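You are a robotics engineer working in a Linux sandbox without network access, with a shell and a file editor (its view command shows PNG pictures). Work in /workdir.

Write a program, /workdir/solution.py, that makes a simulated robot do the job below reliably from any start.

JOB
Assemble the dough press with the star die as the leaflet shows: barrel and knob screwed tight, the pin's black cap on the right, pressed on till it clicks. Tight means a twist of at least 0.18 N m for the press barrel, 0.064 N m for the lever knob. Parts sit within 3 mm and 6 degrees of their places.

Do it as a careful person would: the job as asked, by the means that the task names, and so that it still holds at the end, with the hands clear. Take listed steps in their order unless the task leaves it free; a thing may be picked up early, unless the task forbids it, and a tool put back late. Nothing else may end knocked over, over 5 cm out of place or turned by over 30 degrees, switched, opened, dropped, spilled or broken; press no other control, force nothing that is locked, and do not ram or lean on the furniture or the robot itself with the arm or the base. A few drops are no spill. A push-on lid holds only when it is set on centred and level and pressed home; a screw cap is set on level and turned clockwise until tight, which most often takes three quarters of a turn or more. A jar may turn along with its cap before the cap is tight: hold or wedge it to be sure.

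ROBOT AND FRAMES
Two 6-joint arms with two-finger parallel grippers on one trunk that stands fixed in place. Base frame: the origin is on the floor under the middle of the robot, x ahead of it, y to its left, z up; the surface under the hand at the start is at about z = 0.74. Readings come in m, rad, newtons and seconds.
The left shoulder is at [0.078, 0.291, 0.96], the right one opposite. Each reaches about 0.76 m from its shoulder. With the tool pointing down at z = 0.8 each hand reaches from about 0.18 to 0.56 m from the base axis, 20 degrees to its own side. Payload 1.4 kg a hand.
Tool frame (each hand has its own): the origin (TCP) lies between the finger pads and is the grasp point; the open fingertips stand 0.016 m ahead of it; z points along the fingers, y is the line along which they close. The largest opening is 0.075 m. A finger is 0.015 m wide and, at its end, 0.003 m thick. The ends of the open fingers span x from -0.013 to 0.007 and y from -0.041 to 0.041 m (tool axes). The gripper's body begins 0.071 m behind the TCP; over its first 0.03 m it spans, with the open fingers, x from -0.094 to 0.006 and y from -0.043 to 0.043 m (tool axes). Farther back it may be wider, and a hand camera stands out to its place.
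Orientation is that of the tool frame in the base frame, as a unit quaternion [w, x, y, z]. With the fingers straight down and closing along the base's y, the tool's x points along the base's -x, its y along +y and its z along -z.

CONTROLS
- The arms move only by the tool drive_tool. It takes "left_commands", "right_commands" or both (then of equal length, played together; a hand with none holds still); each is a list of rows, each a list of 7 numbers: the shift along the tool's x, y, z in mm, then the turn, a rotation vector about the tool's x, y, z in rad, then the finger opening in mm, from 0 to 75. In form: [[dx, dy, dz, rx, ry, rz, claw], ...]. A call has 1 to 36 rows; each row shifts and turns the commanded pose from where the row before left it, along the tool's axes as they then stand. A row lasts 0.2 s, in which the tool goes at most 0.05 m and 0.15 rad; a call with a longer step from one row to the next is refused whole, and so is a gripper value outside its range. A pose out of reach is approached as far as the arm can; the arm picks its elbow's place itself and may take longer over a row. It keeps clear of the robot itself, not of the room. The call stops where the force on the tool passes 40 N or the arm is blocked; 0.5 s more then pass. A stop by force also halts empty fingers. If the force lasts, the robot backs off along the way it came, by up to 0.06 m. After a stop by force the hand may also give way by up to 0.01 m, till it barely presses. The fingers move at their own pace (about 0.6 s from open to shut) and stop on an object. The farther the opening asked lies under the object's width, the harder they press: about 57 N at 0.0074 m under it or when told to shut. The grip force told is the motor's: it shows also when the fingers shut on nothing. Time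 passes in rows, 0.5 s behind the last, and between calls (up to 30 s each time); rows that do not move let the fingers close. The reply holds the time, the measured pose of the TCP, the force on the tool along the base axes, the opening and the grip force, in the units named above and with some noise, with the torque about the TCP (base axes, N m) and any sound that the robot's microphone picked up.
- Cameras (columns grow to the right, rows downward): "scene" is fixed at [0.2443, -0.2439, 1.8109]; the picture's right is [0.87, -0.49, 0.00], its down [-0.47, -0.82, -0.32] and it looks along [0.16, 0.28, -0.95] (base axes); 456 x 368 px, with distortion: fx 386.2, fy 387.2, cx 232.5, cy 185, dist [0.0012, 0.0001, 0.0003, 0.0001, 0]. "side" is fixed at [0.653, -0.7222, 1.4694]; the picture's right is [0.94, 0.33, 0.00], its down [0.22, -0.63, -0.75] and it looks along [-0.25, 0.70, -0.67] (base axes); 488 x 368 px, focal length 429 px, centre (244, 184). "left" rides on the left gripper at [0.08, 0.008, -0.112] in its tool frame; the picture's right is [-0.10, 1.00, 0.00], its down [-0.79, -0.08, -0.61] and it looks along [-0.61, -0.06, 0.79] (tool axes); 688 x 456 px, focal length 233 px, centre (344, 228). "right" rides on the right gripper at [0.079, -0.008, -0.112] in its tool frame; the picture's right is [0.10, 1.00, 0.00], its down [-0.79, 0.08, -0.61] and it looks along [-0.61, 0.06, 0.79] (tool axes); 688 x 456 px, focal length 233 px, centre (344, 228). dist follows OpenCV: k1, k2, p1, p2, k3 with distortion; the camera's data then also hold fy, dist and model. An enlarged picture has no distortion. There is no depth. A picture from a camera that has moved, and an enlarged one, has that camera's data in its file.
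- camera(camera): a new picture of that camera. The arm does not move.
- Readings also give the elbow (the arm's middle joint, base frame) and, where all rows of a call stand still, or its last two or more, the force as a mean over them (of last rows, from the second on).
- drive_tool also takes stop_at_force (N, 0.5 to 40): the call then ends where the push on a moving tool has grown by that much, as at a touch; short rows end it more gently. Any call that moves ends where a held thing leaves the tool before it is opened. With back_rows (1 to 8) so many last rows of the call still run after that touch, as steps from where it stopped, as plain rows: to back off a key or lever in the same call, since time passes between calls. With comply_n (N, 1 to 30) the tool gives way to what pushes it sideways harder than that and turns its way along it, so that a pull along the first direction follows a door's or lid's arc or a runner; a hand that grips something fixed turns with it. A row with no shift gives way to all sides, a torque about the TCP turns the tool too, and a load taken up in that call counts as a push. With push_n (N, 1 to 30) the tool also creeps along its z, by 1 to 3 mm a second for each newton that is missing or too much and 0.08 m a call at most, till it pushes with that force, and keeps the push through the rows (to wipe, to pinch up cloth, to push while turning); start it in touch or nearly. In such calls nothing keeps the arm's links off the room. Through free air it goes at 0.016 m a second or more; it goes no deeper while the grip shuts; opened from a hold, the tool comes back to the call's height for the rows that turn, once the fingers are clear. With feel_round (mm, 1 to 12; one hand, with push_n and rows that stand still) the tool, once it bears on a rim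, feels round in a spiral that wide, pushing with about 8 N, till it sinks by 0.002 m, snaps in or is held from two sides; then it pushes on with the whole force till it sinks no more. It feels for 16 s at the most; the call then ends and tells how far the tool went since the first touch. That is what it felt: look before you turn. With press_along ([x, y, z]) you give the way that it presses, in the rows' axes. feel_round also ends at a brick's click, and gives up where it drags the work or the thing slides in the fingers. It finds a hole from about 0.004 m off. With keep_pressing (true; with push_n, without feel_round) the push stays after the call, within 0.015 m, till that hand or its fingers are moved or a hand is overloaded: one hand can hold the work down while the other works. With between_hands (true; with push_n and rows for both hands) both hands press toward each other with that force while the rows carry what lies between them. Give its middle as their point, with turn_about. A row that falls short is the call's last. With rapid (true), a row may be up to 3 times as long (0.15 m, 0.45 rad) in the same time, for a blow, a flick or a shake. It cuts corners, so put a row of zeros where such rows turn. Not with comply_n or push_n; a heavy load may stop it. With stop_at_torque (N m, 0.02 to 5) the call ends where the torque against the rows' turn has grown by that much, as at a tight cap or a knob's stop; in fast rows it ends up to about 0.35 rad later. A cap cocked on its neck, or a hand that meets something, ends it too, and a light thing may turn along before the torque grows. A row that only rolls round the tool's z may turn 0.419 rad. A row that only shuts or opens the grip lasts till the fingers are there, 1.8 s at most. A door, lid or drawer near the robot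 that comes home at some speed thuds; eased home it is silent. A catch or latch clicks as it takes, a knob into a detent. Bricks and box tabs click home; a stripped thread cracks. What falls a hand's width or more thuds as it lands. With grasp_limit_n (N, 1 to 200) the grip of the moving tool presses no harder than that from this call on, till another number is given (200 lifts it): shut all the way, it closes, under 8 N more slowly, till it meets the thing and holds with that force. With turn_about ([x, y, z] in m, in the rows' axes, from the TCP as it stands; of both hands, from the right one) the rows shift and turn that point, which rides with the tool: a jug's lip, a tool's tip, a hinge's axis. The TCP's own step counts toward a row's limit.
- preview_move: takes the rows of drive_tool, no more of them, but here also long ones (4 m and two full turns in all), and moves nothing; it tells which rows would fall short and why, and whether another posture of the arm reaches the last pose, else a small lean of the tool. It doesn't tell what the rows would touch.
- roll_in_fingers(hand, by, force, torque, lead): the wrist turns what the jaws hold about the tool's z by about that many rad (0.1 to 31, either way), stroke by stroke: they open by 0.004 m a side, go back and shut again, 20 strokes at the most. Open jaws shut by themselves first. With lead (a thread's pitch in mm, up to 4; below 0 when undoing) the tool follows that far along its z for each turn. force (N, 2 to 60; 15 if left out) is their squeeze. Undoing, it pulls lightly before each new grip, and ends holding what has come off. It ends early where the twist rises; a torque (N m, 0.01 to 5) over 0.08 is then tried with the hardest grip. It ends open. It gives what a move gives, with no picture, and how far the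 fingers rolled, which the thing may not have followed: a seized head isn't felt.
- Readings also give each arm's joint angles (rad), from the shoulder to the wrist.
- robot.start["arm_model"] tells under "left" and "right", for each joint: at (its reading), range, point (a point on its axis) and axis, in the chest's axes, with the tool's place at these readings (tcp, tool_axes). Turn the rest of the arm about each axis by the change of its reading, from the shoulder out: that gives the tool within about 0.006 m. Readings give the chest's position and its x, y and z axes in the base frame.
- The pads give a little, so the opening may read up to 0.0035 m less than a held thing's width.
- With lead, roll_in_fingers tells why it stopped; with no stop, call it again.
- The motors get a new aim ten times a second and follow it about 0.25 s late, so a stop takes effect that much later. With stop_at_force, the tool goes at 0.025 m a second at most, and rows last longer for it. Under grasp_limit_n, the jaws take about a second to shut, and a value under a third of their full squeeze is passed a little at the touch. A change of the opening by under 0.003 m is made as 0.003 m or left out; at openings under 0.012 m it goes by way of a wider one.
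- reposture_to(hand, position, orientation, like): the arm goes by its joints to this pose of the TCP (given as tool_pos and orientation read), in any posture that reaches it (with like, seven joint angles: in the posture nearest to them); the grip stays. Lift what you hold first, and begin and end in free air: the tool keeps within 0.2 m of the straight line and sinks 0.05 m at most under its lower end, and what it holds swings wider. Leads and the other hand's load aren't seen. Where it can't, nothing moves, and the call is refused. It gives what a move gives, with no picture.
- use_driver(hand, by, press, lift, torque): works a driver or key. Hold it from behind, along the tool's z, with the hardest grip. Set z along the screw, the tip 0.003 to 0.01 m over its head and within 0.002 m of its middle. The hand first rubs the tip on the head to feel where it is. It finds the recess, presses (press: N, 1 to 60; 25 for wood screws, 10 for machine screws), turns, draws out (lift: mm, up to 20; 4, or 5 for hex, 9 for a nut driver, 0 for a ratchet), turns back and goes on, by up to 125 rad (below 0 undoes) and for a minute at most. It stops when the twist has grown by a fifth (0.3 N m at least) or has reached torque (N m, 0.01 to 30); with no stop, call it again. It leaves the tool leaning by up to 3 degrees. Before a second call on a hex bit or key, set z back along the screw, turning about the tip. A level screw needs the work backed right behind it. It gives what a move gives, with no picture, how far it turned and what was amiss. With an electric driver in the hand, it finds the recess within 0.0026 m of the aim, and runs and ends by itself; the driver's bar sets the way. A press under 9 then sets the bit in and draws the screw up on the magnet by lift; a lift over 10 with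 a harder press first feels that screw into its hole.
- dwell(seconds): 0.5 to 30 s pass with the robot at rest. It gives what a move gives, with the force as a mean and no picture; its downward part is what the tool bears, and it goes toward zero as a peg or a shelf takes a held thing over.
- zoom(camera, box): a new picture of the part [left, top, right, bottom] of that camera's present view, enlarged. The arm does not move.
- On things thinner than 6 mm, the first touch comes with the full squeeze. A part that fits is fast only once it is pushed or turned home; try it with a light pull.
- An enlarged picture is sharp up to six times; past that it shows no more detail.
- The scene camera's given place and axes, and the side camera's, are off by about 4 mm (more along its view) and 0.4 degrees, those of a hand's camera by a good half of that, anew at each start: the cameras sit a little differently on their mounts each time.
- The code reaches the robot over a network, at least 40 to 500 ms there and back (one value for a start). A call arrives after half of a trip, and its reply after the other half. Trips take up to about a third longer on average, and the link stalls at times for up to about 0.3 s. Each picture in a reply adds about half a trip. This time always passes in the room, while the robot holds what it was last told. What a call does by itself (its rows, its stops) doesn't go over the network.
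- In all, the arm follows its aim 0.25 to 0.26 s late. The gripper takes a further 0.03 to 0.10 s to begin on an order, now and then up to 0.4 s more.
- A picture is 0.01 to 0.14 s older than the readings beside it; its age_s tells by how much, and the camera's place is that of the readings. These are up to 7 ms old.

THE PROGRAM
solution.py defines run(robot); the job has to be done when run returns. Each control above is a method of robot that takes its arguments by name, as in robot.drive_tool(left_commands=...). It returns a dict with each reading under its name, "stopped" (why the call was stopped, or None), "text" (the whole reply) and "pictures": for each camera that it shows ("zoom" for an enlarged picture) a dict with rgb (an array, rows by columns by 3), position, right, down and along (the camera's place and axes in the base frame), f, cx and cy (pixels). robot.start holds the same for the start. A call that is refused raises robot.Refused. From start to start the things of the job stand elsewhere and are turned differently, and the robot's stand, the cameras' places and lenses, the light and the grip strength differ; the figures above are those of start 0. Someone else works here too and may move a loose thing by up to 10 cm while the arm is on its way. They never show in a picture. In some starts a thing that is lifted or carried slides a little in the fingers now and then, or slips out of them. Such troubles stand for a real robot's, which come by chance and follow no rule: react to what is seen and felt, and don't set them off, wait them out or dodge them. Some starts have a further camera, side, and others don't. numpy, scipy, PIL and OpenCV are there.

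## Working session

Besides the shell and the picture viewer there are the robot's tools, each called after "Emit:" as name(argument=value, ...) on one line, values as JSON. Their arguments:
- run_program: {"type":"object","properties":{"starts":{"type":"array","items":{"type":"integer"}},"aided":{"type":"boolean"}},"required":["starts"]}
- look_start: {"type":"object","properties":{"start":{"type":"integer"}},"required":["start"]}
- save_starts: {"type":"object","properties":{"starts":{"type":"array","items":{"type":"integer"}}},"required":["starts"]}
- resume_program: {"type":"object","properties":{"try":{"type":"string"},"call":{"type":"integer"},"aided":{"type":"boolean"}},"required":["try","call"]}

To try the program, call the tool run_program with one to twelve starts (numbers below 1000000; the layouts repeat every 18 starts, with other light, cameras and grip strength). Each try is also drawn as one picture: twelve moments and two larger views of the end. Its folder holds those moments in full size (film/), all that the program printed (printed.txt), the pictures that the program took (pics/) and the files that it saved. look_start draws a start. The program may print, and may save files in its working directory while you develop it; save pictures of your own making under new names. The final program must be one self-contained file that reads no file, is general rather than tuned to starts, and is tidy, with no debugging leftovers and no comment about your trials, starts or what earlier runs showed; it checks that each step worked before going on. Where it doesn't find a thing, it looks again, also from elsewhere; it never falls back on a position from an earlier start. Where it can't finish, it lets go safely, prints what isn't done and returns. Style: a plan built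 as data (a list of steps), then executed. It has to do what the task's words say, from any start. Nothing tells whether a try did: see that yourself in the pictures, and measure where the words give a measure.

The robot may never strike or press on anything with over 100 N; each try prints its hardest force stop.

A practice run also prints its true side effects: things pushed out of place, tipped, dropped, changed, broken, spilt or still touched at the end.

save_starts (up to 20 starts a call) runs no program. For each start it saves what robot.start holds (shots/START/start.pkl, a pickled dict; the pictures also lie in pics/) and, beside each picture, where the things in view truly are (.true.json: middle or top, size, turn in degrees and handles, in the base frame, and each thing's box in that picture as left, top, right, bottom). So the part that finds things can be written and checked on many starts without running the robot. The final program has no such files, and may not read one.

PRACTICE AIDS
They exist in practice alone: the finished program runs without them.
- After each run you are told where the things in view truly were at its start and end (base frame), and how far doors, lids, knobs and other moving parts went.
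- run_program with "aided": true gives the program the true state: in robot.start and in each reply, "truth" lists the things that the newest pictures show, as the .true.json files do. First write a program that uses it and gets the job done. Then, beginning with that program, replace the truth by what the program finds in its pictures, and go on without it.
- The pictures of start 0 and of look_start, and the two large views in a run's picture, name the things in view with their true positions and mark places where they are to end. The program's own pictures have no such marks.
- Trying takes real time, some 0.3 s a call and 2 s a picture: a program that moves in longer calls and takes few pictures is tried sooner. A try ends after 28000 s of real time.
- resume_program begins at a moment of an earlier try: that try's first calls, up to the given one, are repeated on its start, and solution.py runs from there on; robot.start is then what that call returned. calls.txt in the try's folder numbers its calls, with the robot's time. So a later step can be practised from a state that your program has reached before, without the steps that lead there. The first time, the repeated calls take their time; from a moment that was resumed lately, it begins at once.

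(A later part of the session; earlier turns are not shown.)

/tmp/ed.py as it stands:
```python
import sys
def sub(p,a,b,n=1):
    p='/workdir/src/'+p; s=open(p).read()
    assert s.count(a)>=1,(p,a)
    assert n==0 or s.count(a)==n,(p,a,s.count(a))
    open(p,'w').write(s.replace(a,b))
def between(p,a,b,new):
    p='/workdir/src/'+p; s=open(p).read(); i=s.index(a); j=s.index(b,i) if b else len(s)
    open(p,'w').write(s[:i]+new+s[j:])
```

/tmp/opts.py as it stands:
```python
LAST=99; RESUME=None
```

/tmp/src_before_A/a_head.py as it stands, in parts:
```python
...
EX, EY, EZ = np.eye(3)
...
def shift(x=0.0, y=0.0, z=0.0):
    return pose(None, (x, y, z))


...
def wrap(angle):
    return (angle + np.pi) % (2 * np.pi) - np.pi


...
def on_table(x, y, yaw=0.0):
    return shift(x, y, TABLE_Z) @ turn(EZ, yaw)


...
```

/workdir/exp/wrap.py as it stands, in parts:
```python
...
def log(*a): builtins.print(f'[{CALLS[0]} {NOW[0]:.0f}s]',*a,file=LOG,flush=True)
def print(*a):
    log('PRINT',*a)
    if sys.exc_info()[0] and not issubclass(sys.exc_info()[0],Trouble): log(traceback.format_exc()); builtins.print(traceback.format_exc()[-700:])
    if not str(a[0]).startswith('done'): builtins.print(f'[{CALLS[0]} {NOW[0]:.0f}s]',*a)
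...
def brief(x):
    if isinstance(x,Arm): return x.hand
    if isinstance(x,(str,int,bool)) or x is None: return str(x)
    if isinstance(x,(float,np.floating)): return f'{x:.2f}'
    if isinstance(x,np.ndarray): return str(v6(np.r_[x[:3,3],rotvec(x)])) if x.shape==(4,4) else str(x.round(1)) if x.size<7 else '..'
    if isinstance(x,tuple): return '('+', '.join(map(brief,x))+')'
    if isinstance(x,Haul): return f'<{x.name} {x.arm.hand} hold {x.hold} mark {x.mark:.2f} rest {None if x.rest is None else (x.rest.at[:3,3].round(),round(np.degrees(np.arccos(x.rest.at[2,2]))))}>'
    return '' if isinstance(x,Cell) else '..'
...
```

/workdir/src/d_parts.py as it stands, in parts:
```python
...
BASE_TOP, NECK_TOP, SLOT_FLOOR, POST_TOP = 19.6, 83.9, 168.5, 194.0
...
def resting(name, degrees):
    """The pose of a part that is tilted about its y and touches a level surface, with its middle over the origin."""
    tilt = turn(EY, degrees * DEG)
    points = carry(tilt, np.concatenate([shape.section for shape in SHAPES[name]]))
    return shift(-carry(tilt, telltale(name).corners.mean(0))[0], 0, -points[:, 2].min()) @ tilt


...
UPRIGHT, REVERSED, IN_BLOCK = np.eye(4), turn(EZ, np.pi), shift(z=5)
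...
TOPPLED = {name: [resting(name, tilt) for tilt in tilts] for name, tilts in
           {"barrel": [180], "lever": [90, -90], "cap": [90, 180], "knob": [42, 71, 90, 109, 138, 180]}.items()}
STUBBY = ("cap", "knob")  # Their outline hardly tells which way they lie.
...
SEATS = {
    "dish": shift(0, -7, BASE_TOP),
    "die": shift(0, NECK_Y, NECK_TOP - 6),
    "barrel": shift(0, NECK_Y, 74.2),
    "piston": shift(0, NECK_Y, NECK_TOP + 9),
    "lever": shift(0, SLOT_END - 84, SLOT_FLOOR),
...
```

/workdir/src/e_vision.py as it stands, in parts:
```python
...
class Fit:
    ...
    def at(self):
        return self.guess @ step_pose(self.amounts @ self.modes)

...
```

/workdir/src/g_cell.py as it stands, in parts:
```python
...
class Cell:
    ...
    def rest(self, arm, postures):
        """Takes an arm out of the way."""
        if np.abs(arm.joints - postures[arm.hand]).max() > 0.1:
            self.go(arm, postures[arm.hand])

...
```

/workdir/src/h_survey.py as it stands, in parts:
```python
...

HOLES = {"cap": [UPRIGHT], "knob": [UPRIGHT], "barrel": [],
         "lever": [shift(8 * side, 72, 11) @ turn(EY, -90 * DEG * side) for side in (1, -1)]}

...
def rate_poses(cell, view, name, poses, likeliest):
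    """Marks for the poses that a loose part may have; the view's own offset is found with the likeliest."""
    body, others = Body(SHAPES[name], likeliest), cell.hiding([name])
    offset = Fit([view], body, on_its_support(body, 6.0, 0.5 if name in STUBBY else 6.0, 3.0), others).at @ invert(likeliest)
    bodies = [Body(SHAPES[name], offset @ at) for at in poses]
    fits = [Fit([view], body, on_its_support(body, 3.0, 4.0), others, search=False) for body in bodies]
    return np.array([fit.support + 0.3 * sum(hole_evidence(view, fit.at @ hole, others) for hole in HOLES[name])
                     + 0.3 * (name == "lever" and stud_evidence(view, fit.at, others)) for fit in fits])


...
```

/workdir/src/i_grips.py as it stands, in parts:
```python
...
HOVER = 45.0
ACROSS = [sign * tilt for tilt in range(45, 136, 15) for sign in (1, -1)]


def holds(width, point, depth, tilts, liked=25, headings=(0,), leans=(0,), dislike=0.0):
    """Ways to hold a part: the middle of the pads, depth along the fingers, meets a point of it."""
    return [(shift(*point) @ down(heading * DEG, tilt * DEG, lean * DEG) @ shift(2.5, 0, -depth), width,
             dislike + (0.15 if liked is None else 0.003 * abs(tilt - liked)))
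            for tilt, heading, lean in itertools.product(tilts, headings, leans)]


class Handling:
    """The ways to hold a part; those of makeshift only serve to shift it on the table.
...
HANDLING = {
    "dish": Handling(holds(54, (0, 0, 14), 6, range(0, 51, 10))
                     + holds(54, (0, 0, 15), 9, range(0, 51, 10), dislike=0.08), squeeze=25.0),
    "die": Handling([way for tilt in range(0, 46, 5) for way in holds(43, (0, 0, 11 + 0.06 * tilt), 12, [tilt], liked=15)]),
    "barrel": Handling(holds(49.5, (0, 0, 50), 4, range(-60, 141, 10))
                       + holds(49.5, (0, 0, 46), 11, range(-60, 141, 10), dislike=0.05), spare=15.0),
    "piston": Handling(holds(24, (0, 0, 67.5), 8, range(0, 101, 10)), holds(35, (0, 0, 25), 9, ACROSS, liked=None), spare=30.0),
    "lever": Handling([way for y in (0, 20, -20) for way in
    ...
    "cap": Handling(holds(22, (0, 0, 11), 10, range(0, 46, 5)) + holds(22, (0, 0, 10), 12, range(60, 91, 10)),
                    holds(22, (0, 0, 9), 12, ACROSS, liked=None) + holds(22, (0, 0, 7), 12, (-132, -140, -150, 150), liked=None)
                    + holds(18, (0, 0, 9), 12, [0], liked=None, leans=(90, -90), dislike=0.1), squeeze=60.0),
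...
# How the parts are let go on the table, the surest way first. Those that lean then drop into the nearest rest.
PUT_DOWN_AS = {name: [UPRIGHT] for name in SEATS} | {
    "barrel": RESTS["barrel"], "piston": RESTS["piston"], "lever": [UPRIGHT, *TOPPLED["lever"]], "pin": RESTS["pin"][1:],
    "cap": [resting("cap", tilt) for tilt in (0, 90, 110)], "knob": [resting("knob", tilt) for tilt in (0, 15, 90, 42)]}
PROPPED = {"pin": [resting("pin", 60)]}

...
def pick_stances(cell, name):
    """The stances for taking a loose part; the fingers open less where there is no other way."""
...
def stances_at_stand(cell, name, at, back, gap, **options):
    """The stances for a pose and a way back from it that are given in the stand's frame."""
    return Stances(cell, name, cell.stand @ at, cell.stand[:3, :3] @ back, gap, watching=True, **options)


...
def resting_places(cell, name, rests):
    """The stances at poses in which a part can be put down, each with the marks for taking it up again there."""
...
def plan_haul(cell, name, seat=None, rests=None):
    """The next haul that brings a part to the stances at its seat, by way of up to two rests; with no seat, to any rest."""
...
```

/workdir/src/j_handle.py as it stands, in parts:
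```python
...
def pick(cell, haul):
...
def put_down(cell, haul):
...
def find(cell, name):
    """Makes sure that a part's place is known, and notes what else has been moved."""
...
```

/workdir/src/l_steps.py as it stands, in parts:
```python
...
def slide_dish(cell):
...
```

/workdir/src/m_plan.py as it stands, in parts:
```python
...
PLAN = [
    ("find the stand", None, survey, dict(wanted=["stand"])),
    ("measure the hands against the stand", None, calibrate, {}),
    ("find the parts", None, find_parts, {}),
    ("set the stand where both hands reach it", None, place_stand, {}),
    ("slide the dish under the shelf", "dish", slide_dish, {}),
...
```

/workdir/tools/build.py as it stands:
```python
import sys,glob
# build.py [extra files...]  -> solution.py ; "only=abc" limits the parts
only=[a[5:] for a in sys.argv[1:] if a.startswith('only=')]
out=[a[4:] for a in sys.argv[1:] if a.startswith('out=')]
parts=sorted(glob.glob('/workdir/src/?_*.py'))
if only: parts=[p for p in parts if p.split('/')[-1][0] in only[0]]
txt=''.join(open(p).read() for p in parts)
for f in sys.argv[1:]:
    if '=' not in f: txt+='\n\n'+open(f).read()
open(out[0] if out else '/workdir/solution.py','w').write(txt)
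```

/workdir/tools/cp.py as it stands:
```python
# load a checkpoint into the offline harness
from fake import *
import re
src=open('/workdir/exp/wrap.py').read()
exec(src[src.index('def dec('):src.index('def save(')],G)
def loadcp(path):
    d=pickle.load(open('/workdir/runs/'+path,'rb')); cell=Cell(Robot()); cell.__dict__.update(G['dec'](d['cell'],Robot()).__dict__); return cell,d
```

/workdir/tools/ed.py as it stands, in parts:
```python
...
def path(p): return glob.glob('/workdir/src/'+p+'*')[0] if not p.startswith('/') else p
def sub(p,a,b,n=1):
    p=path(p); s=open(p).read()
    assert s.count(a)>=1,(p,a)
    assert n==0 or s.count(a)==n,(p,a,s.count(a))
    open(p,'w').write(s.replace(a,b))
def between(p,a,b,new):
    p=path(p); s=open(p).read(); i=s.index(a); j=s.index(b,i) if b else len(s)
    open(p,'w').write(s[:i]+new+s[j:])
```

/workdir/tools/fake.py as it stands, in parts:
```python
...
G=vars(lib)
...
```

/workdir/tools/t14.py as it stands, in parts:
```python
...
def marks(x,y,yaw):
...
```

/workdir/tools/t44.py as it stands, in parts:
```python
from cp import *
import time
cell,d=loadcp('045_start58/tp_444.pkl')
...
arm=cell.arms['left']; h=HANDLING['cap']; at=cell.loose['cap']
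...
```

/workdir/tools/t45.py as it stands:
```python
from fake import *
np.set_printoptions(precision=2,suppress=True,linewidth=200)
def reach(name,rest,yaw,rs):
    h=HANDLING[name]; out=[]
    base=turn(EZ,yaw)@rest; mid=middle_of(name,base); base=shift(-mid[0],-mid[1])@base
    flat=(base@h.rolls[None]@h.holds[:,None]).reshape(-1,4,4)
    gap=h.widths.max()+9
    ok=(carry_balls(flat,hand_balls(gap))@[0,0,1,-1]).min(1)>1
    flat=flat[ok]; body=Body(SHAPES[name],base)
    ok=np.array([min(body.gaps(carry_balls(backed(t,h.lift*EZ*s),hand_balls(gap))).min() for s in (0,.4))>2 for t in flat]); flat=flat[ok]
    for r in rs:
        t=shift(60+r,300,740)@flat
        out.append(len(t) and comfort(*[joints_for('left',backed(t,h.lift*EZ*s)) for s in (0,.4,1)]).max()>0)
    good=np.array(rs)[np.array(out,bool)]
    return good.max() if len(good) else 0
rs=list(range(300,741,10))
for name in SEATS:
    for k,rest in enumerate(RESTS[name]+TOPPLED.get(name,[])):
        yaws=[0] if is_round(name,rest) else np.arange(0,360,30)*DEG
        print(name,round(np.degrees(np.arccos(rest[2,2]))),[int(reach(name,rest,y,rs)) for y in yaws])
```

```bash
cd /workdir; cp -r src /workdir/src_048; cat > /tmp/e1.py <<'EOF'
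import sys; sys.path.insert(0,'/workdir/tools'); from ed import *
sub('d_parts','''           {"barrel": [180], "lever": [90, -90], "cap": [90, 180], "knob": [42, 71, 90, 109, 138, 180]}.items()}''',
'''           {"dish": [90, 180], "die": [90, 180], "barrel": [180], "lever": [90, -90], "cap": [90, 180],
            "knob": [42, 71, 90, 109, 138, 180]}.items()}''')
sub('i_grips','''ACROSS = [sign * tilt for tilt in range(45, 136, 15) for sign in (1, -1)]
''','''ACROSS = [sign * tilt for tilt in range(45, 136, 15) for sign in (1, -1)]
FROM_BELOW = (-132, -140, -150, 150)
''')
sub('i_grips','''                     + holds(54, (0, 0, 15), 9, range(0, 51, 10), dislike=0.08), squeeze=25.0),
    "die": Handling([way for tilt in range(0, 46, 5) for way in holds(43, (0, 0, 11 + 0.06 * tilt), 12, [tilt], liked=15)]),
''','''                     + holds(54, (0, 0, 15), 9, range(0, 51, 10), dislike=0.08),
                     holds(54, (0, 0, 10), 9, ACROSS + FROM_BELOW, liked=None), squeeze=25.0),
    "die": Handling([way for tilt in range(0, 46, 5) for way in holds(43, (0, 0, 11 + 0.06 * tilt), 12, [tilt], liked=15)],
                    holds(43, (0, 0, 10), 9, ACROSS, liked=None) + holds(43, (0, 0, 7), 13, FROM_BELOW, liked=None)),
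''')
sub('i_grips','''FROM_BELOW = (-132, -140, -150, 150)''','''FROM_BELOW = [-132, -140, -150, 150]''')
sub('i_grips','''12, (-132, -140, -150, 150), liked=None)''','''12, FROM_BELOW, liked=None)''')
sub('i_grips','''PUT_DOWN_AS = {name: [UPRIGHT] for name in SEATS} | {
    "barrel"''','''PUT_DOWN_AS = {
    "dish": [UPRIGHT, resting("dish", 90)], "die": [UPRIGHT, resting("die", 90)],
    "barrel"''')
sub('h_survey','''HOLES = {"cap": [UPRIGHT], "knob": [UPRIGHT], "barrel": [],
         "lever": [shift''','''HOLES = {"cap": [UPRIGHT], "knob": [UPRIGHT],
         "lever": [shift''')
sub('h_survey','''for hole in HOLES[name])''','''for hole in HOLES.get(name, []))''')
EOF
python3 /tmp/e1.py; python3 tools/build.py; sed -i 's/^for name in SEATS:/for name in (sys.argv[1:] or SEATS):/; s/^from fake import \*/from fake import *\nimport sys/' tools/t45.py; tools/py t45.py dish die
cat > tools/t52.py <<'EOF'
from cp import *
import time
cell,d=loadcp(sorted(glob.glob('/workdir/runs/048_start79/cp_*.pkl'),key=lambda p:int(p.split('_')[-1][:-4]))[4].split('runs/')[1]); print(d['step'],d['calls'])
for name,seat,back in (('dish',shift(0,-68,BASE_TOP),35*EZ),('die',SEATS['die'],31*EZ)):
    keep=cell.loose[name]
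    for xy in ((330,200),(400,0),(330,-40),(560,-120)):
        cell.loose[name]=on_table(*xy)@resting(name,180); out=[]; t=time.time()
        for i in range(4):
            h=plan_haul(cell,name,stances_at_stand(cell,name,seat,back,HANDLING[name].slack,without=[name]))
            if h is None: out.append(None); break
            out.append(f'{h.arm.hand} {h.hold} {h.mark:.2f} '+(str((h.rest.at[:2,3].round(),round(np.degrees(np.arccos(h.rest.at[2,2]))))) if h.rest else 'seat'))
            if not h.rest: break
            cell.loose[name]=h.rest.settled
        print(name,xy,out,round(time.time()-t,1))
    cell.loose[name]=keep
EOF
sed -i 's/^import time/import time,glob/' tools/t52.py; tools/py t52.py
```

```text
dish 0 [690]
dish 90 [670, 680, 680, 650, 680, 680, 670, 680, 680, 650, 680, 680]
dish 180 [610]
die 0 [670]
die 90 [660, 670, 640, 590, 640, 680, 670, 680, 640, 590, 640, 670]
die 180 [610]
5 111Traceback (most recent call last):
  File "/workdir/tools/t52.py", line 5, in <module>
    keep=cell.loose[name]
         ~~~~~~~~~~^^^^^^
KeyError: 'dish'
```

```bash
cd /workdir; sed -i 's/\[4\].split/[3].split/' tools/t52.py; tools/py t52.py; sed -n 1,178p src/e_vision.py | sed -n '60,178p'; sed -n '196,258p' src/e_vision.py
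```

```text
4 75
dish (330, 200) [None] 1.6
dish (400, 0) [None] 1.6
dish (330, -40) [None] 1.6
dish (560, -120) [None] 2.0
die (330, 200) [None] 1.9
die (400, 0) [None] 1.9
die (330, -40) [None] 1.8
die (560, -120) [None] 1.8
        return unit(np.concatenate([p, np.ones_like(p[..., :1])], -1)) @ self.at[:3, :3].T

    def at_height(self, pixels, z):
        rays = self.rays(pixels)
        return self.eye + rays * ((z - self.eye[2]) / np.minimum(rays[..., 2:], -1e-3))

    def inside(self, pixels, border=3):
        return ((pixels > border) & (pixels < self.size - 1 - border)).all(-1)

    def sample(self, pixels):
        return cv2.remap(self.rgb, pixels.astype(np.float32), None, cv2.INTER_LINEAR, borderMode=cv2.BORDER_REPLICATE)

    def features(self, rgb):
        return colour_features(rgb) - self.table

    def cast(self, bodies, pixels):
        """For each pixel the distance to the nearest of the bodies' shapes, that shape's number and its paint."""
        rays = self.rays(pixels)
        depth, number, paint = np.full(len(rays), np.inf), np.full(len(rays), -1), np.zeros(len(rays), int)
        numbers = itertools.count()
        for body in bodies:
            eye, local = carry(invert(body.at), self.eye), rays @ body.at[:3, :3]
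            for shape, index in zip(body.shapes, numbers):
                middle = shape.corners.mean(0)
                room = ((middle - eye) ** 2).sum() - ((shape.corners - middle) ** 2).sum(1).max()
                near = np.flatnonzero(local @ (middle - eye) > (np.sqrt(room) if room > 0 else -np.inf))
                if len(near):
                    t = shape.hit(eye, local[near])
                    first = near[t < depth[near]]
                    depth[first], number[first], paint[first] = t[t < depth[near]], index, PAINT_INDEX[shape.paint]
        return depth, number, paint

    def cover(self, body, others):
        """How well the picture has a body's colours where it should show, and the share of it that should."""
        pixels = self.pixels(body.corners())
        low, high = np.clip(pixels.min(0), -self.size, 2 * self.size), np.clip(pixels.max(0), -self.size, 2 * self.size)
        grid = np.stack(np.meshgrid(*np.linspace(low, high, 44).T), -1).reshape(-1, 2)
        whole = (self.cast([body], grid)[1] >= 0).sum()
        _, number, paint = self.cast([body] + others, grid)
        shown = (number >= 0) & (number < len(body.shapes)) & self.inside(grid)
        if shown.sum() < 5:
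            return 0.0, 0.0
        paint = paint[shown]
        likes = likeness(self.features(self.sample(grid[None, shown])[0]), PAINT_VALUES[paint])
        return float(np.average(likes, weights=(np.bincount(paint)[paint] + 3.0) ** -0.8)), shown.sum() / whole


def colourless_contrast(paints, inner, outer):
    """Before a wall or the leaflet, white parts stand out by their brightness alone, and steel by its dark rim."""
    lighter = (outer - inner)[..., 2] / 0.12
    contrast = np.abs(lighter) * (paints == PAINT_INDEX["white"])[:, None] + lighter * (paints == PAINT_INDEX["steel"])[:, None]
    return contrast * np.clip((outer[..., 0] - outer[..., 1] - 0.08) / 0.1, 0, 1)


class Outline:
    """The edges of a body that a view should show, and how strongly the picture has them at offsets beside."""

    def __init__(self, view, body, others, reach, spacing=4.0):
        eye = carry(invert(body.at), view.eye)
        step = max(spacing * np.linalg.norm(body.corners().mean(0) - view.eye) / view.f[0], 0.6)
        points, tangents, owners = map(np.concatenate, zip(*[(p, t, np.full(len(p), i)) for i, shape in enumerate(body.shapes)
                                                             for p, t in shape.edges(eye, step)]))
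        world = carry(body.at, points)
        pixels = view.pixels(world)
        normals = unit(view.pixels(carry(body.at, points + 0.1 * tangents)) - pixels)[:, ::-1] * [1, -1]
        keep = view.inside(pixels) & ((world - view.eye) @ view.at[:3, 2] > 20)
        points, tangents, world, pixels, normals, owners = (each[keep] for each in (points, tangents, world, pixels, normals, owners))
        depth, number, paint = (found.reshape(3, -1) for found in
                                view.cast([body] + others, np.concatenate([pixels + k * normals for k in (-2.5, 0, 2.5)])))
        ahead, own = np.linalg.norm(world - view.eye, axis=1) - depth, number == owners
        convex, smooth, steel = np.array([(isinstance(shape, Convex), shape.smooth, shape.paint == "steel")
                                          for shape in body.shapes])[owners].T
        keep = ((ahead[1] < 1.0) | (own[1] & convex)) & ((ahead < 6) | own).all(0) & own.any(0) & ~(smooth & own.all(0))
        self.view, self.reach = view, reach
        self.points, self.pixels, self.normals = points[keep], pixels[keep], normals[keep]
        self.paints = paint[[0, 2]][:, keep]
        # The gleam along a steel shaft mimics its sides, whereas the rims of its end can be trusted.
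        steel, end = steel[keep], (steel & (np.abs(tangents[:, 2]) < 0.5))[keep]
        self.by_brightness = (self.paints[0] == self.paints[1]) | end
        self.worth = np.where(end, 1.5, np.where(self.by_brightness | steel, 0.3, 1.0))
        self.scores, self.offsets = self.search() if keep.any() else np.zeros((2, 0, 2 * reach + 1))

    def search(self):
        steps = np.arange(-self.reach - 3, self.reach + 4)
        line = self.pixels[:, None] + steps[:, None] * self.normals[:, None]
        tangents = self.normals[:, None, ::-1] * [1, -1]
        rgb = np.mean([self.view.sample(line + k * tangents) for k in (-2, -1, 0, 1, 2)], 0)
        slope = np.linalg.norm(rgb[:, 2:] - rgb[:, :-2], axis=2)
        before, peak, after = slope[:, 1:-3], slope[:, 2:-2], slope[:, 3:-1]
        offsets = steps[3:-3] + np.clip(0.5 * (after - before) / np.maximum(2 * peak - before - after, 1e-3), -0.5, 0.5)
        features = self.view.features(0.5 * (rgb[:, 1:] + rgb[:, :-1]))
        a, b = features[:, :-5], features[:, 5:]
        paint_a, paint_b = PAINT_VALUES[self.paints][:, :, None]
        fits = [np.where((index == 0)[:, None], np.maximum(likeness(f, p), 0.7 * (1 - likeness(f, other))), likeness(f, p, 0.2))
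                for index, f, p, other in ((self.paints[0], a, paint_a, paint_b), (self.paints[1], b, paint_b, paint_a))]
        wanted = paint_b - paint_a
        wanted[..., 2] *= np.where(np.linalg.norm(wanted[..., :2], axis=-1) < 0.45, 0.2, 0.0)
        change = ((b - a) * [1, 1, 0.3] * unit(wanted)).sum(2) / (0.05 + 0.15 * np.linalg.norm(wanted, axis=-1))
        for own, beyond, inner, outer in ((*self.paints, a, b), (*self.paints[::-1], b, a)):
            change = np.maximum(change, colourless_contrast(own, inner, outer) * (beyond == 0)[:, None])
        contrast = np.where(self.by_brightness[:, None], np.abs(b - a)[..., 2] / 0.08, change)
        scores = (0.25 + 0.75 * np.sqrt(fits[0] * fits[1])) * np.clip(contrast, 0, 1) * peak / (peak + 5)
        scores *= peak / np.maximum(cv2.dilate(peak, np.ones((1, 7))), 1e-3)
        return scores * (peak >= before) * (peak > after) * self.view.inside(line[:, 3:-3], 1), offsets

    def moved(self, at):
        """How far the edges lie from where they were sought if the body is at this pose."""
        return ((self.view.pixels(carry(at, self.points)) - self.pixels) * self.normals).sum(1)

    def rates(self, at, modes):
        base = self.moved(at)
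        return np.stack([(self.moved(at @ step_pose(0.01 * mode)) - base) * 100 for mode in modes], 1)

    def nearest(self, moved, width):
        gaps = self.offsets - moved[:, None]
        merit = self.scores * np.exp(-0.5 * (gaps / width) ** 2)
        best = np.arange(len(gaps)), merit.argmax(1)
        return gaps[best], merit[best]



class Fit:
    """The pose at which a body's edges best meet those in some views."""

    def __init__(self, views, body, modes, others=(), search=True, start=0.0):
        self.views, self.shapes, self.modes, self.others = views, body.shapes, modes, list(others)
        self.guess, self.amounts, self.support, self.count = body.at, np.zeros(len(modes)) + start, 0.0, 0
        self.covariance = np.eye(len(modes))
        if search:
            self.search()
        for reach, widths in ((8, (4, 3, 2, 2)), (5, (2, 1.5, 1.2, 1, 1))):
            self.refine(reach, widths)
        self.cover, self.shown = views[0].cover(Body(self.shapes, self.at), self.others)
        self.merit = self.support * self.cover ** 0.5
        self.good = self.support > 0.42 and self.count > 15 and self.cover > (0.4 if self.support < 0.7 else 0.25)
        self.likely = self.good or self.count > 15 and (self.support > 0.65 or self.support > 0.3 and self.cover > 0.6)

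    @property
    def at(self):
        return self.guess @ step_pose(self.amounts @ self.modes)

    @property
    def remaining(self):
        return self.modes.T @ self.covariance @ self.modes

    def outlines(self, reach, spacing=4.0):
        found = [Outline(view, Body(self.shapes, self.at), self.others, reach, spacing) for view in self.views]
        return [o for o in found if len(o.points) > 3]

    def search(self):
        """Tries many poses within the body's freedom, in rounds that close in on the best."""
        rng = np.random.default_rng(0)
        for spread in (1.0, 0.4):
            outlines = self.outlines(36, 6.0)
            if not outlines:
                return
            rates = np.concatenate([o.rates(self.at, self.modes) for o in outlines])
            scores = np.concatenate([o.scores * o.worth[:, None] for o in outlines]).astype(np.float32)
            scores = np.pad(scores, ((0, 0), (12, 12)))
            tries, typical = np.zeros((1, len(self.modes))), np.sqrt((rates ** 2).sum(1).mean())
            for size in spread * np.array([1.0, 0.4, 0.15]):
                blur = float(np.clip(0.2 * size * typical, 1.2, 4.0))
                soft = cv2.GaussianBlur(scores, (0, 1), blur) * blur * 2.5
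                tries = np.r_[tries, tries[rng.integers(len(tries), size=1500)] + size * rng.normal(size=(1500, len(self.modes)))]
                columns = np.clip(np.rint(tries @ rates.T).astype(int) + 48, 0, 96)
                merit = np.minimum(soft, 0.8)[np.arange(len(soft)), columns].mean(1)
                tries = tries[np.argsort(0.004 * ((tries + self.amounts) ** 2).sum(1) - merit)[:12]]
            self.amounts = self.amounts + tries[0]

    def refine(self, reach, widths):
        outlines = self.outlines(reach)
        if not outlines:
            self.support = 0.0
            return
        rates = np.concatenate([o.rates(self.at, self.modes) for o in outlines])
        worth = np.concatenate([o.worth for o in outlines])
        for width in widths:
            gaps, merit = map(np.concatenate, zip(*[o.nearest(o.moved(self.at), width) for o in outlines]))
            weights = merit * worth / (1.5 * width) ** 2
            self.covariance = np.linalg.inv(rates.T @ (rates * weights[:, None]) + np.eye(len(self.modes)))
            self.amounts = self.amounts + self.covariance @ (rates.T @ (weights * gaps) - self.amounts)
        self.support, self.count = float(np.average(np.minimum(merit / 0.4, 1), weights=worth)), len(worth)
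```

```bash
cd /workdir; cat > tools/t53.py <<'EOF'
from cp import *
np.set_printoptions(precision=2,suppress=True,linewidth=220)
cell,d=loadcp('048_start79/cp_75.pkl')
for name,seat,back in (('dish',shift(0,-68,BASE_TOP),35*EZ),('die',SEATS['die'],31*EZ)):
    cell.loose[name]=on_table(330,200)@resting(name,180)
    print(name,'pick',pick_stances(cell,name).marks.max(0)[-19:])
    print('seat',stances_at_stand(cell,name,seat,back,HANDLING[name].slack,without=[name]).marks.max(0))
    rs=resting_places(cell,name,PUT_DOWN_AS[name])
    for up in (True,False):
        m=[r.marks.max(0) for r in rs if (r.at[2,2]>0.9)==up]; print(up,len(m),np.max(m,0))
EOF
tools/py t53.py
```

```text
dish pick [0.   0.   0.   0.   0.   0.   0.   0.   0.   0.   0.   0.   0.   0.   0.   0.   0.   0.66 0.36]
seat [0.   0.   0.   0.   0.   0.   0.   0.   0.69 0.7  0.67 0.64 0.   0.42 0.   0.   0.   0.   0.   0.   0.   0.   0.   0.   0.   0.   0.   0.   0.   0.  ]
True 3 [0.77 0.8  0.83 0.83 0.8  0.   0.69 0.72 0.75 0.75 0.72 0.69 0.   0.   0.   0.   0.   0.   0.   0.   0.   0.   0.   0.   0.   0.   0.   0.   0.   0.  ]
False 54 [0.   0.   0.   0.   0.   0.   0.   0.   0.   0.   0.   0.   0.   0.7  0.65 0.7  0.68 0.7  0.7  0.7  0.7  0.68 0.7  0.65 0.7  0.   0.   0.   0.   0.  ]
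die pick [0.   0.   0.   0.   0.   0.   0.   0.   0.   0.   0.   0.   0.   0.   0.   0.   0.   0.61 0.54]
seat [0.66 0.7  0.73 0.75 0.78 0.78 0.76 0.75 0.74 0.72 0.63 0.55 0.64 0.5  0.62 0.   0.   0.   0.   0.   0.   0.   0.   0.   0.   0.   0.   0.  ]
True 3 [0.8  0.82 0.83 0.85 0.83 0.82 0.8  0.79 0.77 0.76 0.   0.   0.   0.   0.   0.   0.   0.   0.   0.   0.   0.   0.   0.   0.   0.   0.   0.  ]
False 54 [0.   0.   0.   0.   0.   0.   0.   0.   0.   0.   0.   0.7  0.64 0.7  0.68 0.7  0.7  0.7  0.7  0.68 0.7  0.63 0.7  0.   0.   0.   0.   0.  ]
```

```bash
cd /workdir; cat > tools/t53.py <<'EOF'
from cp import *
np.set_printoptions(precision=2,suppress=True,linewidth=220)
cell,d=loadcp('048_start79/cp_75.pkl')
T=np.r_[-160:-115:5,125:165:5,35:65:5,-60:-25:5]
for name,w,z,depth in (('dish',54,6,9),('dish',54,8,11),('die',43,5.5,13),('die',43,7,14)):
    G['HANDLING'][name]=Handling(holds(w,(0,0,z),depth,T,liked=None))
    cell.loose.pop(name,None)
    for tilt in (180,100,90,0):
        rs=resting_places(cell,name,[resting(name,tilt)])
        m=np.max([r.marks.max(0) for r in rs],0); print(name,z,depth,tilt,T[m>0])
EOF
tools/py t53.py
```

```text
dish 6 9 180 [-160 -155 -150 -145 -140 -135 -130  150  155  160]
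dish 6 9 100 [-140 -135 -130 -125 -120  125  130  135  140  145  150  155   60  -60  -55  -50  -45]
dish 6 9 90 [-125 -120  125  130  135  140  145   55   60  -60  -55  -50  -45  -40  -35]
dish 6 9 0 []
dish 8 11 180 [-160 -155 -150 -145 -140 -135 -130  150  155  160]
dish 8 11 100 [-140 -135 -130 -125 -120  125  130  135  140  145  150  155   60  -60  -55  -50  -45]
dish 8 11 90 [-130 -125 -120  125  130  135  140  145   50   55   60  -60  -55  -50  -45  -40  -35]
dish 8 11 0 []
die 5.5 13 180 [-160 -155 -150 -145 -140 -135  150  155  160]
die 5.5 13 100 [-135 -130 -125 -120  125  130  135  140  145  150  -60  -55  -50]
die 5.5 13 90 [-125 -120  125  130  135  140   55   60  -60  -55  -50  -45  -40]
die 5.5 13 0 []
die 7 14 180 [-160 -155 -150 -145 -140  150  155  160]
die 7 14 100 [-135 -130 -125 -120  125  130  135  140  145  150  -60  -55  -50]
die 7 14 90 [-125 -120  125  130  135  140   55   60  -60  -55  -50  -45  -40]
die 7 14 0 [-30]
```

```bash
cd /workdir; cat > /tmp/e1.py <<'EOF'
import sys; sys.path.insert(0,'/workdir/tools'); from ed import *
sub('i_grips','''FROM_BELOW = [-132, -140, -150, 150]''','''FROM_BELOW = [-132, -135, -140, -150, 150]''')
sub('i_grips','''holds(54, (0, 0, 10), 9, ACROSS + FROM_BELOW, liked=None), squeeze=25.0),''','''holds(54, (0, 0, 13), 9, ACROSS, liked=None) + holds(54, (0, 0, 8), 11, FROM_BELOW, liked=None), squeeze=25.0),''')
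sub('i_grips','''holds(43, (0, 0, 10), 9, ACROSS, liked=None) + holds(43, (0, 0, 7), 13, FROM_BELOW, liked=None)),''','''holds(43, (0, 0, 11), 12, ACROSS, liked=None) + holds(43, (0, 0, 5.5), 13, FROM_BELOW, liked=None)),''')
between('i_grips','PUT_DOWN_AS = {','PROPPED =','''PUT_DOWN_AS = {name: [resting(name, tilt) for tilt in tilts] for name, tilts in
               {"dish": [0, 15, 100], "die": [0, 15, 100], "barrel": [0, 93], "piston": [0, 90], "lever": [0, 90, -90],
                "pin": [82.6], "cap": [0, 90, 110], "knob": [0, 15, 90, 42]}.items()}
''')
EOF
cat tools/ed.py; python3 /tmp/e1.py; grep -n "PUT_DOWN_AS" -A5 src/i_grips.py | head -12; python3 tools/build.py; tools/py t52.py; cat > tools/t54.py <<'EOF'
from fake import *
for n in SEATS: print(n,resting(n,0).round(2)[:3].ravel())
EOF
tools/py t54.py
```

```text
import sys,glob
def path(p): return glob.glob('/workdir/src/'+p+'*')[0] if not p.startswith('/') else p
def sub(p,a,b,n=1):
    p=path(p); s=open(p).read()
    assert s.count(a)>=1,(p,a)
    assert n==0 or s.count(a)==n,(p,a,s.count(a))
    open(p,'w').write(s.replace(a,b))
def between(p,a,b,new):
    p=path(p); s=open(p).read(); i=s.index(a); j=s.index(b,i) if b else len(s)
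    open(p,'w').write(s[:i]+new+s[j:])
69:PUT_DOWN_AS = {name: [resting(name, tilt) for tilt in tilts] for name, tilts in
70-               {"dish": [0, 15, 100], "die": [0, 15, 100], "barrel": [0, 93], "piston": [0, 90], "lever": [0, 90, -90],
71-                "pin": [82.6], "cap": [0, 90, 110], "knob": [0, 15, 90, 42]}.items()}
72-PROPPED = {"pin": [resting("pin", 60)]}
73-
74-
--
223:    rests = resting_places(cell, name, rests or PUT_DOWN_AS[name])
224-    for _ in range(2 if seat else 1):
225-        through = [np.minimum(rest.marks, np.minimum(rest.onward, onward).max()) * rest.trust for rest in rests]
226-        hauls += [Haul(cell, name, start, rest, np.minimum(first, marks), rest) for rest, marks in zip(rests, through)]
227-        onward = np.max(through + [onward], 0)
4 75
dish (330, 200) ['left 26 0.25 (array([300.,  51.]), 100)', 'left 14 0.42 (array([407., 300.]), 15)', 'left 9 0.70 seat'] 15.1
dish (400, 0) ['left 26 0.25 (array([300.,  51.]), 100)', 'left 14 0.42 (array([407., 300.]), 15)', 'left 9 0.70 seat'] 15.5
dish (330, -40) ['left 26 0.25 (array([300.,  51.]), 100)', 'left 14 0.42 (array([407., 300.]), 15)', 'left 9 0.70 seat'] 16.3
dish (560, -120) ['right 30 0.25 (array([300.,  51.]), 100)', 'left 14 0.42 (array([407., 300.]), 15)', 'left 9 0.70 seat'] 17.9
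die (330, 200) ['left 24 0.23 (array([411., 277.]), 100)', 'left 11 0.38 (array([304.,  13.]), 15)', 'left 4 0.78 seat'] 17.4
die (400, 0) ['left 24 0.23 (array([411., 277.]), 100)', 'left 11 0.38 (array([304.,  13.]), 15)', 'left 4 0.78 seat'] 17.6
die (330, -40) ['right 28 0.25 (array([301.,   9.]), 100)', 'left 12 0.42 (array([408., 271.]), 15)', 'left 4 0.78 seat'] 17.4
die (560, -120) ['right 28 0.25 (array([301.,   9.]), 100)', 'left 12 0.42 (array([408., 271.]), 15)', 'left 4 0.78 seat'] 17.4
dish [1. 0. 0. 0. 0. 1. 0. 0. 0. 0. 1. 0.]
die [1. 0. 0. 0. 0. 1. 0. 0. 0. 0. 1. 0.]
barrel [1. 0. 0. 0. 0. 1. 0. 0. 0. 0. 1. 0.]
piston [1. 0. 0. 0. 0. 1. 0. 0. 0. 0. 1. 0.]
lever [1. 0. 0. 0. 0. 1. 0. 0. 0. 0. 1. 0.]
pin [ 1.   0.   0.  -0.   0.   1.   0.   0.   0.   0.   1.   0.3]
cap [1. 0. 0. 0. 0. 1. 0. 0. 0. 0. 1. 0.]
knob [1. 0. 0. 0. 0. 1. 0. 0. 0. 0. 1. 0.]
```

```bash
cd /workdir; cat > exp/upset.py <<'EOF'
_done=[]
def upset(cell):
    for name in UPSET:
        if name in _done: continue
        _done.append(name)
        find(cell,name)
        haul=plan_haul(cell,name,rests=[shift(z=z)@resting(name,t) for z,t in ((100,138),(115,138),(100,128))])
        log('UPSET',brief(haul))
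        pick(cell,haul)
        put_down(cell,haul)
        cell.loose.pop(name,None); cell.mirages.clear()
def _sd(cell):
    upset(cell); slide_dish(cell)
PLAN[4]=(*PLAN[4][:2],_sd,{})
UPSET=['dish','die']
EOF
cat > tools/dev2.sh <<'EOF'
#!/bin/bash
# dev2.sh LAST checkpoint extra
cd /workdir; r=None; [ -n "$2" ] && r="'/workdir/runs/$2'"
echo "LAST=$1; RESUME=$r" > /tmp/opts.py
python3 tools/build.py /tmp/opts.py $3 exp/wrap.py && cd /tmp && python3 -c "import sys; sys.path.insert(0,'/workdir'); sys.dont_write_bytecode=True; import solution"
EOF
chmod +x tools/dev2.sh; cat > tools/t54.py <<'EOF'
from cp import *
cell,d=loadcp('048_start79/cp_75.pkl')
for name in ('dish','die'):
    h=plan_haul(cell,name,rests=[shift(z=z)@resting(name,t) for z,t in ((100,138),(115,138),(100,128))])
    print(h and (h.arm.hand,h.hold,h.mark,h.rest.at.round(2)))
EOF
python3 tools/build.py; tools/py t54.py; sed -n '/^class Turned/,/^class Body/p' src/c_shapes.py
```

```text
('right', np.int64(11), np.float64(0.19928712105963292), array([[   0.31,   -0.87,   -0.39,  399.22],
       [  -0.53,   -0.5 ,    0.68, -217.3 ],
       [  -0.79,    0.  ,   -0.62,  874.45],
       [   0.  ,    0.  ,    0.  ,    1.  ]]))
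None
class Turned:
    """A body of revolution about its frame's z. The profile lists (radius, z); rims names those that show.

    A smooth one shows its rims only against the background.
    """

    def __init__(self, paint, profile, frame=None, rims=None, smooth=False):
        self.paint, self.profile, self.smooth = paint, np.array(profile, float), smooth
        self.frame = np.eye(4) if frame is None else frame
        self.back = invert(self.frame)
        self.rims = self.profile if rims is None else self.profile[list(rims)]
        self.spans = list(zip(self.profile, np.roll(self.profile, -1, 0)))
        self.radius, self.z = self.profile[:, 0].max(), (self.profile[:, 1].min(), self.profile[:, 1].max())
        r = self.radius
        self.corners = carry(self.frame, list(itertools.product((-r, r), (-r, r), self.z)))
        self.section = carry(self.frame, [(sign * r, 0, z) for r, z in self.profile for sign in (-1, 1)])

    def hit(self, eye, rays):
        o, d = carry(self.back, eye), rays @ self.back[:3, :3].T
        dd, od, oo = (d[:, :2] ** 2).sum(1), d[:, :2] @ o[:2], o[:2] @ o[:2]
        nearest = np.full(len(d), np.inf)
        with np.errstate(all="ignore"):
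            for (r0, z0), (r1, z1) in self.spans:
                if z0 == z1:
                    t = (z0 - o[2]) / d[:, 2]
                    square = oo + 2 * od * t + dd * t * t
                    found = [(t, (square - r0 * r0) * (square - r1 * r1) <= 0)]
                else:
                    slope = (r1 - r0) / (z1 - z0)
                    r, dr = r0 + slope * (o[2] - z0), slope * d[:, 2]
                    a, b, c = dd - dr * dr, od - r * dr, oo - r * r
                    root = np.sqrt(b * b - a * c)
                    found = [(t, (o[2] + t * d[:, 2] - z0) * (o[2] + t * d[:, 2] - z1) <= 0)
                             for t in ((-b - root) / a, (-b + root) / a)]
                for t, within in found:
                    nearest = np.where(within & (t > 0) & (t < nearest), t, nearest)
        return nearest

    def distance(self, points):
        p = carry(self.back, points)
        d = np.c_[np.hypot(p[:, 0], p[:, 1]) - self.radius, np.maximum(self.z[0] - p[:, 2], p[:, 2] - self.z[1])]
        return np.linalg.norm(np.maximum(d, 0), axis=1) + np.minimum(d.max(1), 0)

    def balls(self):
        heights = np.linspace(*self.z, 2 + int((self.z[1] - self.z[0]) / 20))
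        return points_as_balls(carry(self.frame, np.concatenate([along_circle(self.radius, 12)[0] + z * EZ for z in heights])))

    def edges(self, eye, step):
        o, out = carry(self.back, eye), []
        for r, z in self.rims:
            if r > 0:
                points, tangents = along_circle(r, step)
                out.append((points + z * EZ, tangents))
        for (r0, z0), (r1, z1) in self.spans:
            if z1 - z0 < 2 or r0 == 0:
                continue
            cos = (r0 + (r1 - r0) / (z1 - z0) * (o[2] - z0)) / max(np.hypot(o[0], o[1]), 1e-6)
            for sign in (-1, 1) if abs(cos) < 1 else ():
                a = np.arctan2(o[1], o[0]) + sign * np.arccos(cos)
                radial = np.array([np.cos(a), np.sin(a), 0])
                out.append(along_line(r0 * radial + z0 * EZ, r1 * radial + z1 * EZ, step))
        return [(carry(self.frame, p), t @ self.frame[:3, :3].T) for p, t in out]


class Body:
```

```bash
cd /workdir; diff -r src src_048; ls exp; cat exp/upset.py; wc -l src/*
```

```text
diff -r src/d_parts.py src_048/d_parts.py
61,62c61
<            {"dish": [90, 180], "die": [90, 180], "barrel": [180], "lever": [90, -90], "cap": [90, 180],
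<             "knob": [42, 71, 90, 109, 138, 180]}.items()}
---
>            {"barrel": [180], "lever": [90, -90], "cap": [90, 180], "knob": [42, 71, 90, 109, 138, 180]}.items()}
diff -r src/h_survey.py src_048/h_survey.py
246c246
< HOLES = {"cap": [UPRIGHT], "knob": [UPRIGHT],
---
> HOLES = {"cap": [UPRIGHT], "knob": [UPRIGHT], "barrel": [],
273c273
<     return np.array([fit.support + 0.3 * sum(hole_evidence(view, fit.at @ hole, others) for hole in HOLES.get(name, []))
---
>     return np.array([fit.support + 0.3 * sum(hole_evidence(view, fit.at @ hole, others) for hole in HOLES[name])
diff -r src/i_grips.py src_048/i_grips.py
8d7
< FROM_BELOW = [-132, -135, -140, -150, 150]
33,36c32,33
<                      + holds(54, (0, 0, 15), 9, range(0, 51, 10), dislike=0.08),
<                      holds(54, (0, 0, 13), 9, ACROSS, liked=None) + holds(54, (0, 0, 8), 11, FROM_BELOW, liked=None), squeeze=25.0),
<     "die": Handling([way for tilt in range(0, 46, 5) for way in holds(43, (0, 0, 11 + 0.06 * tilt), 12, [tilt], liked=15)],
<                     holds(43, (0, 0, 11), 12, ACROSS, liked=None) + holds(43, (0, 0, 5.5), 13, FROM_BELOW, liked=None)),
---
>                      + holds(54, (0, 0, 15), 9, range(0, 51, 10), dislike=0.08), squeeze=25.0),
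>     "die": Handling([way for tilt in range(0, 46, 5) for way in holds(43, (0, 0, 11 + 0.06 * tilt), 12, [tilt], liked=15)]),
51c48
<                     holds(22, (0, 0, 9), 12, ACROSS, liked=None) + holds(22, (0, 0, 7), 12, FROM_BELOW, liked=None)
---
>                     holds(22, (0, 0, 9), 12, ACROSS, liked=None) + holds(22, (0, 0, 7), 12, (-132, -140, -150, 150), liked=None)
69,71c66,68
< PUT_DOWN_AS = {name: [resting(name, tilt) for tilt in tilts] for name, tilts in
<                {"dish": [0, 15, 100], "die": [0, 15, 100], "barrel": [0, 93], "piston": [0, 90], "lever": [0, 90, -90],
<                 "pin": [82.6], "cap": [0, 90, 110], "knob": [0, 15, 90, 42]}.items()}
---
> PUT_DOWN_AS = {name: [UPRIGHT] for name in SEATS} | {
>     "barrel": RESTS["barrel"], "piston": RESTS["piston"], "lever": [UPRIGHT, *TOPPLED["lever"]], "pin": RESTS["pin"][1:],
>     "cap": [resting("cap", tilt) for tilt in (0, 90, 110)], "knob": [resting("knob", tilt) for tilt in (0, 15, 90, 42)]}
base.py
calib.py
dev.py
drop.py
drop2.py
e1.py
e10.py
e11.py
e12.py
e13.py
e2.py
e3.py
e4.py
e5.py
e6.py
e7.py
e8.py
e9.py
steps.py
upset.py
wrap.py
_done=[]
def upset(cell):
    for name in UPSET:
        if name in _done: continue
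        _done.append(name)
        find(cell,name)
        haul=plan_haul(cell,name,rests=[shift(z=z)@resting(name,t) for z,t in ((100,138),(115,138),(100,128))])
        log('UPSET',brief(haul))
        pick(cell,haul)
        put_down(cell,haul)
        cell.loose.pop(name,None); cell.mirages.clear()
def _sd(cell):
    upset(cell); slide_dish(cell)
PLAN[4]=(*PLAN[4][:2],_sd,{})
UPSET=['dish','die']
   116 src/a_head.py
    52 src/b_kin.py
   173 src/c_shapes.py
   145 src/d_parts.py
   258 src/e_vision.py
   225 src/f_arms.py
   322 src/g_cell.py
   297 src/h_survey.py
   237 src/i_grips.py
   168 src/j_handle.py
   242 src/k_stand.py
   472 src/l_steps.py
    99 src/m_plan.py
  2806 total
```

```bash
cd /workdir; mkdir -p src_ext; cp src/* src_ext/; cp src_048/* src/; python3 tools/build.py; python3 /tmp/unused.py; wc solution.py; awk 'length>135' solution.py | wc -l; grep -n "open(\|pickle\|import " solution.py; cp solution.py solution_048_plain.py
```

```text
unused def run
edges 212 {'eye', 'step'}
  2802  17335 140221 solution.py
0
2:import itertools
3:from contextlib import suppress
5:import cv2
6:import numpy as np
7:from scipy.ndimage import maximum_filter1d, median_filter, minimum_filter1d
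8:from scipy.spatial import ConvexHull
9:from scipy.spatial.distance import cdist
10:from scipy.spatial.transform import Rotation
```

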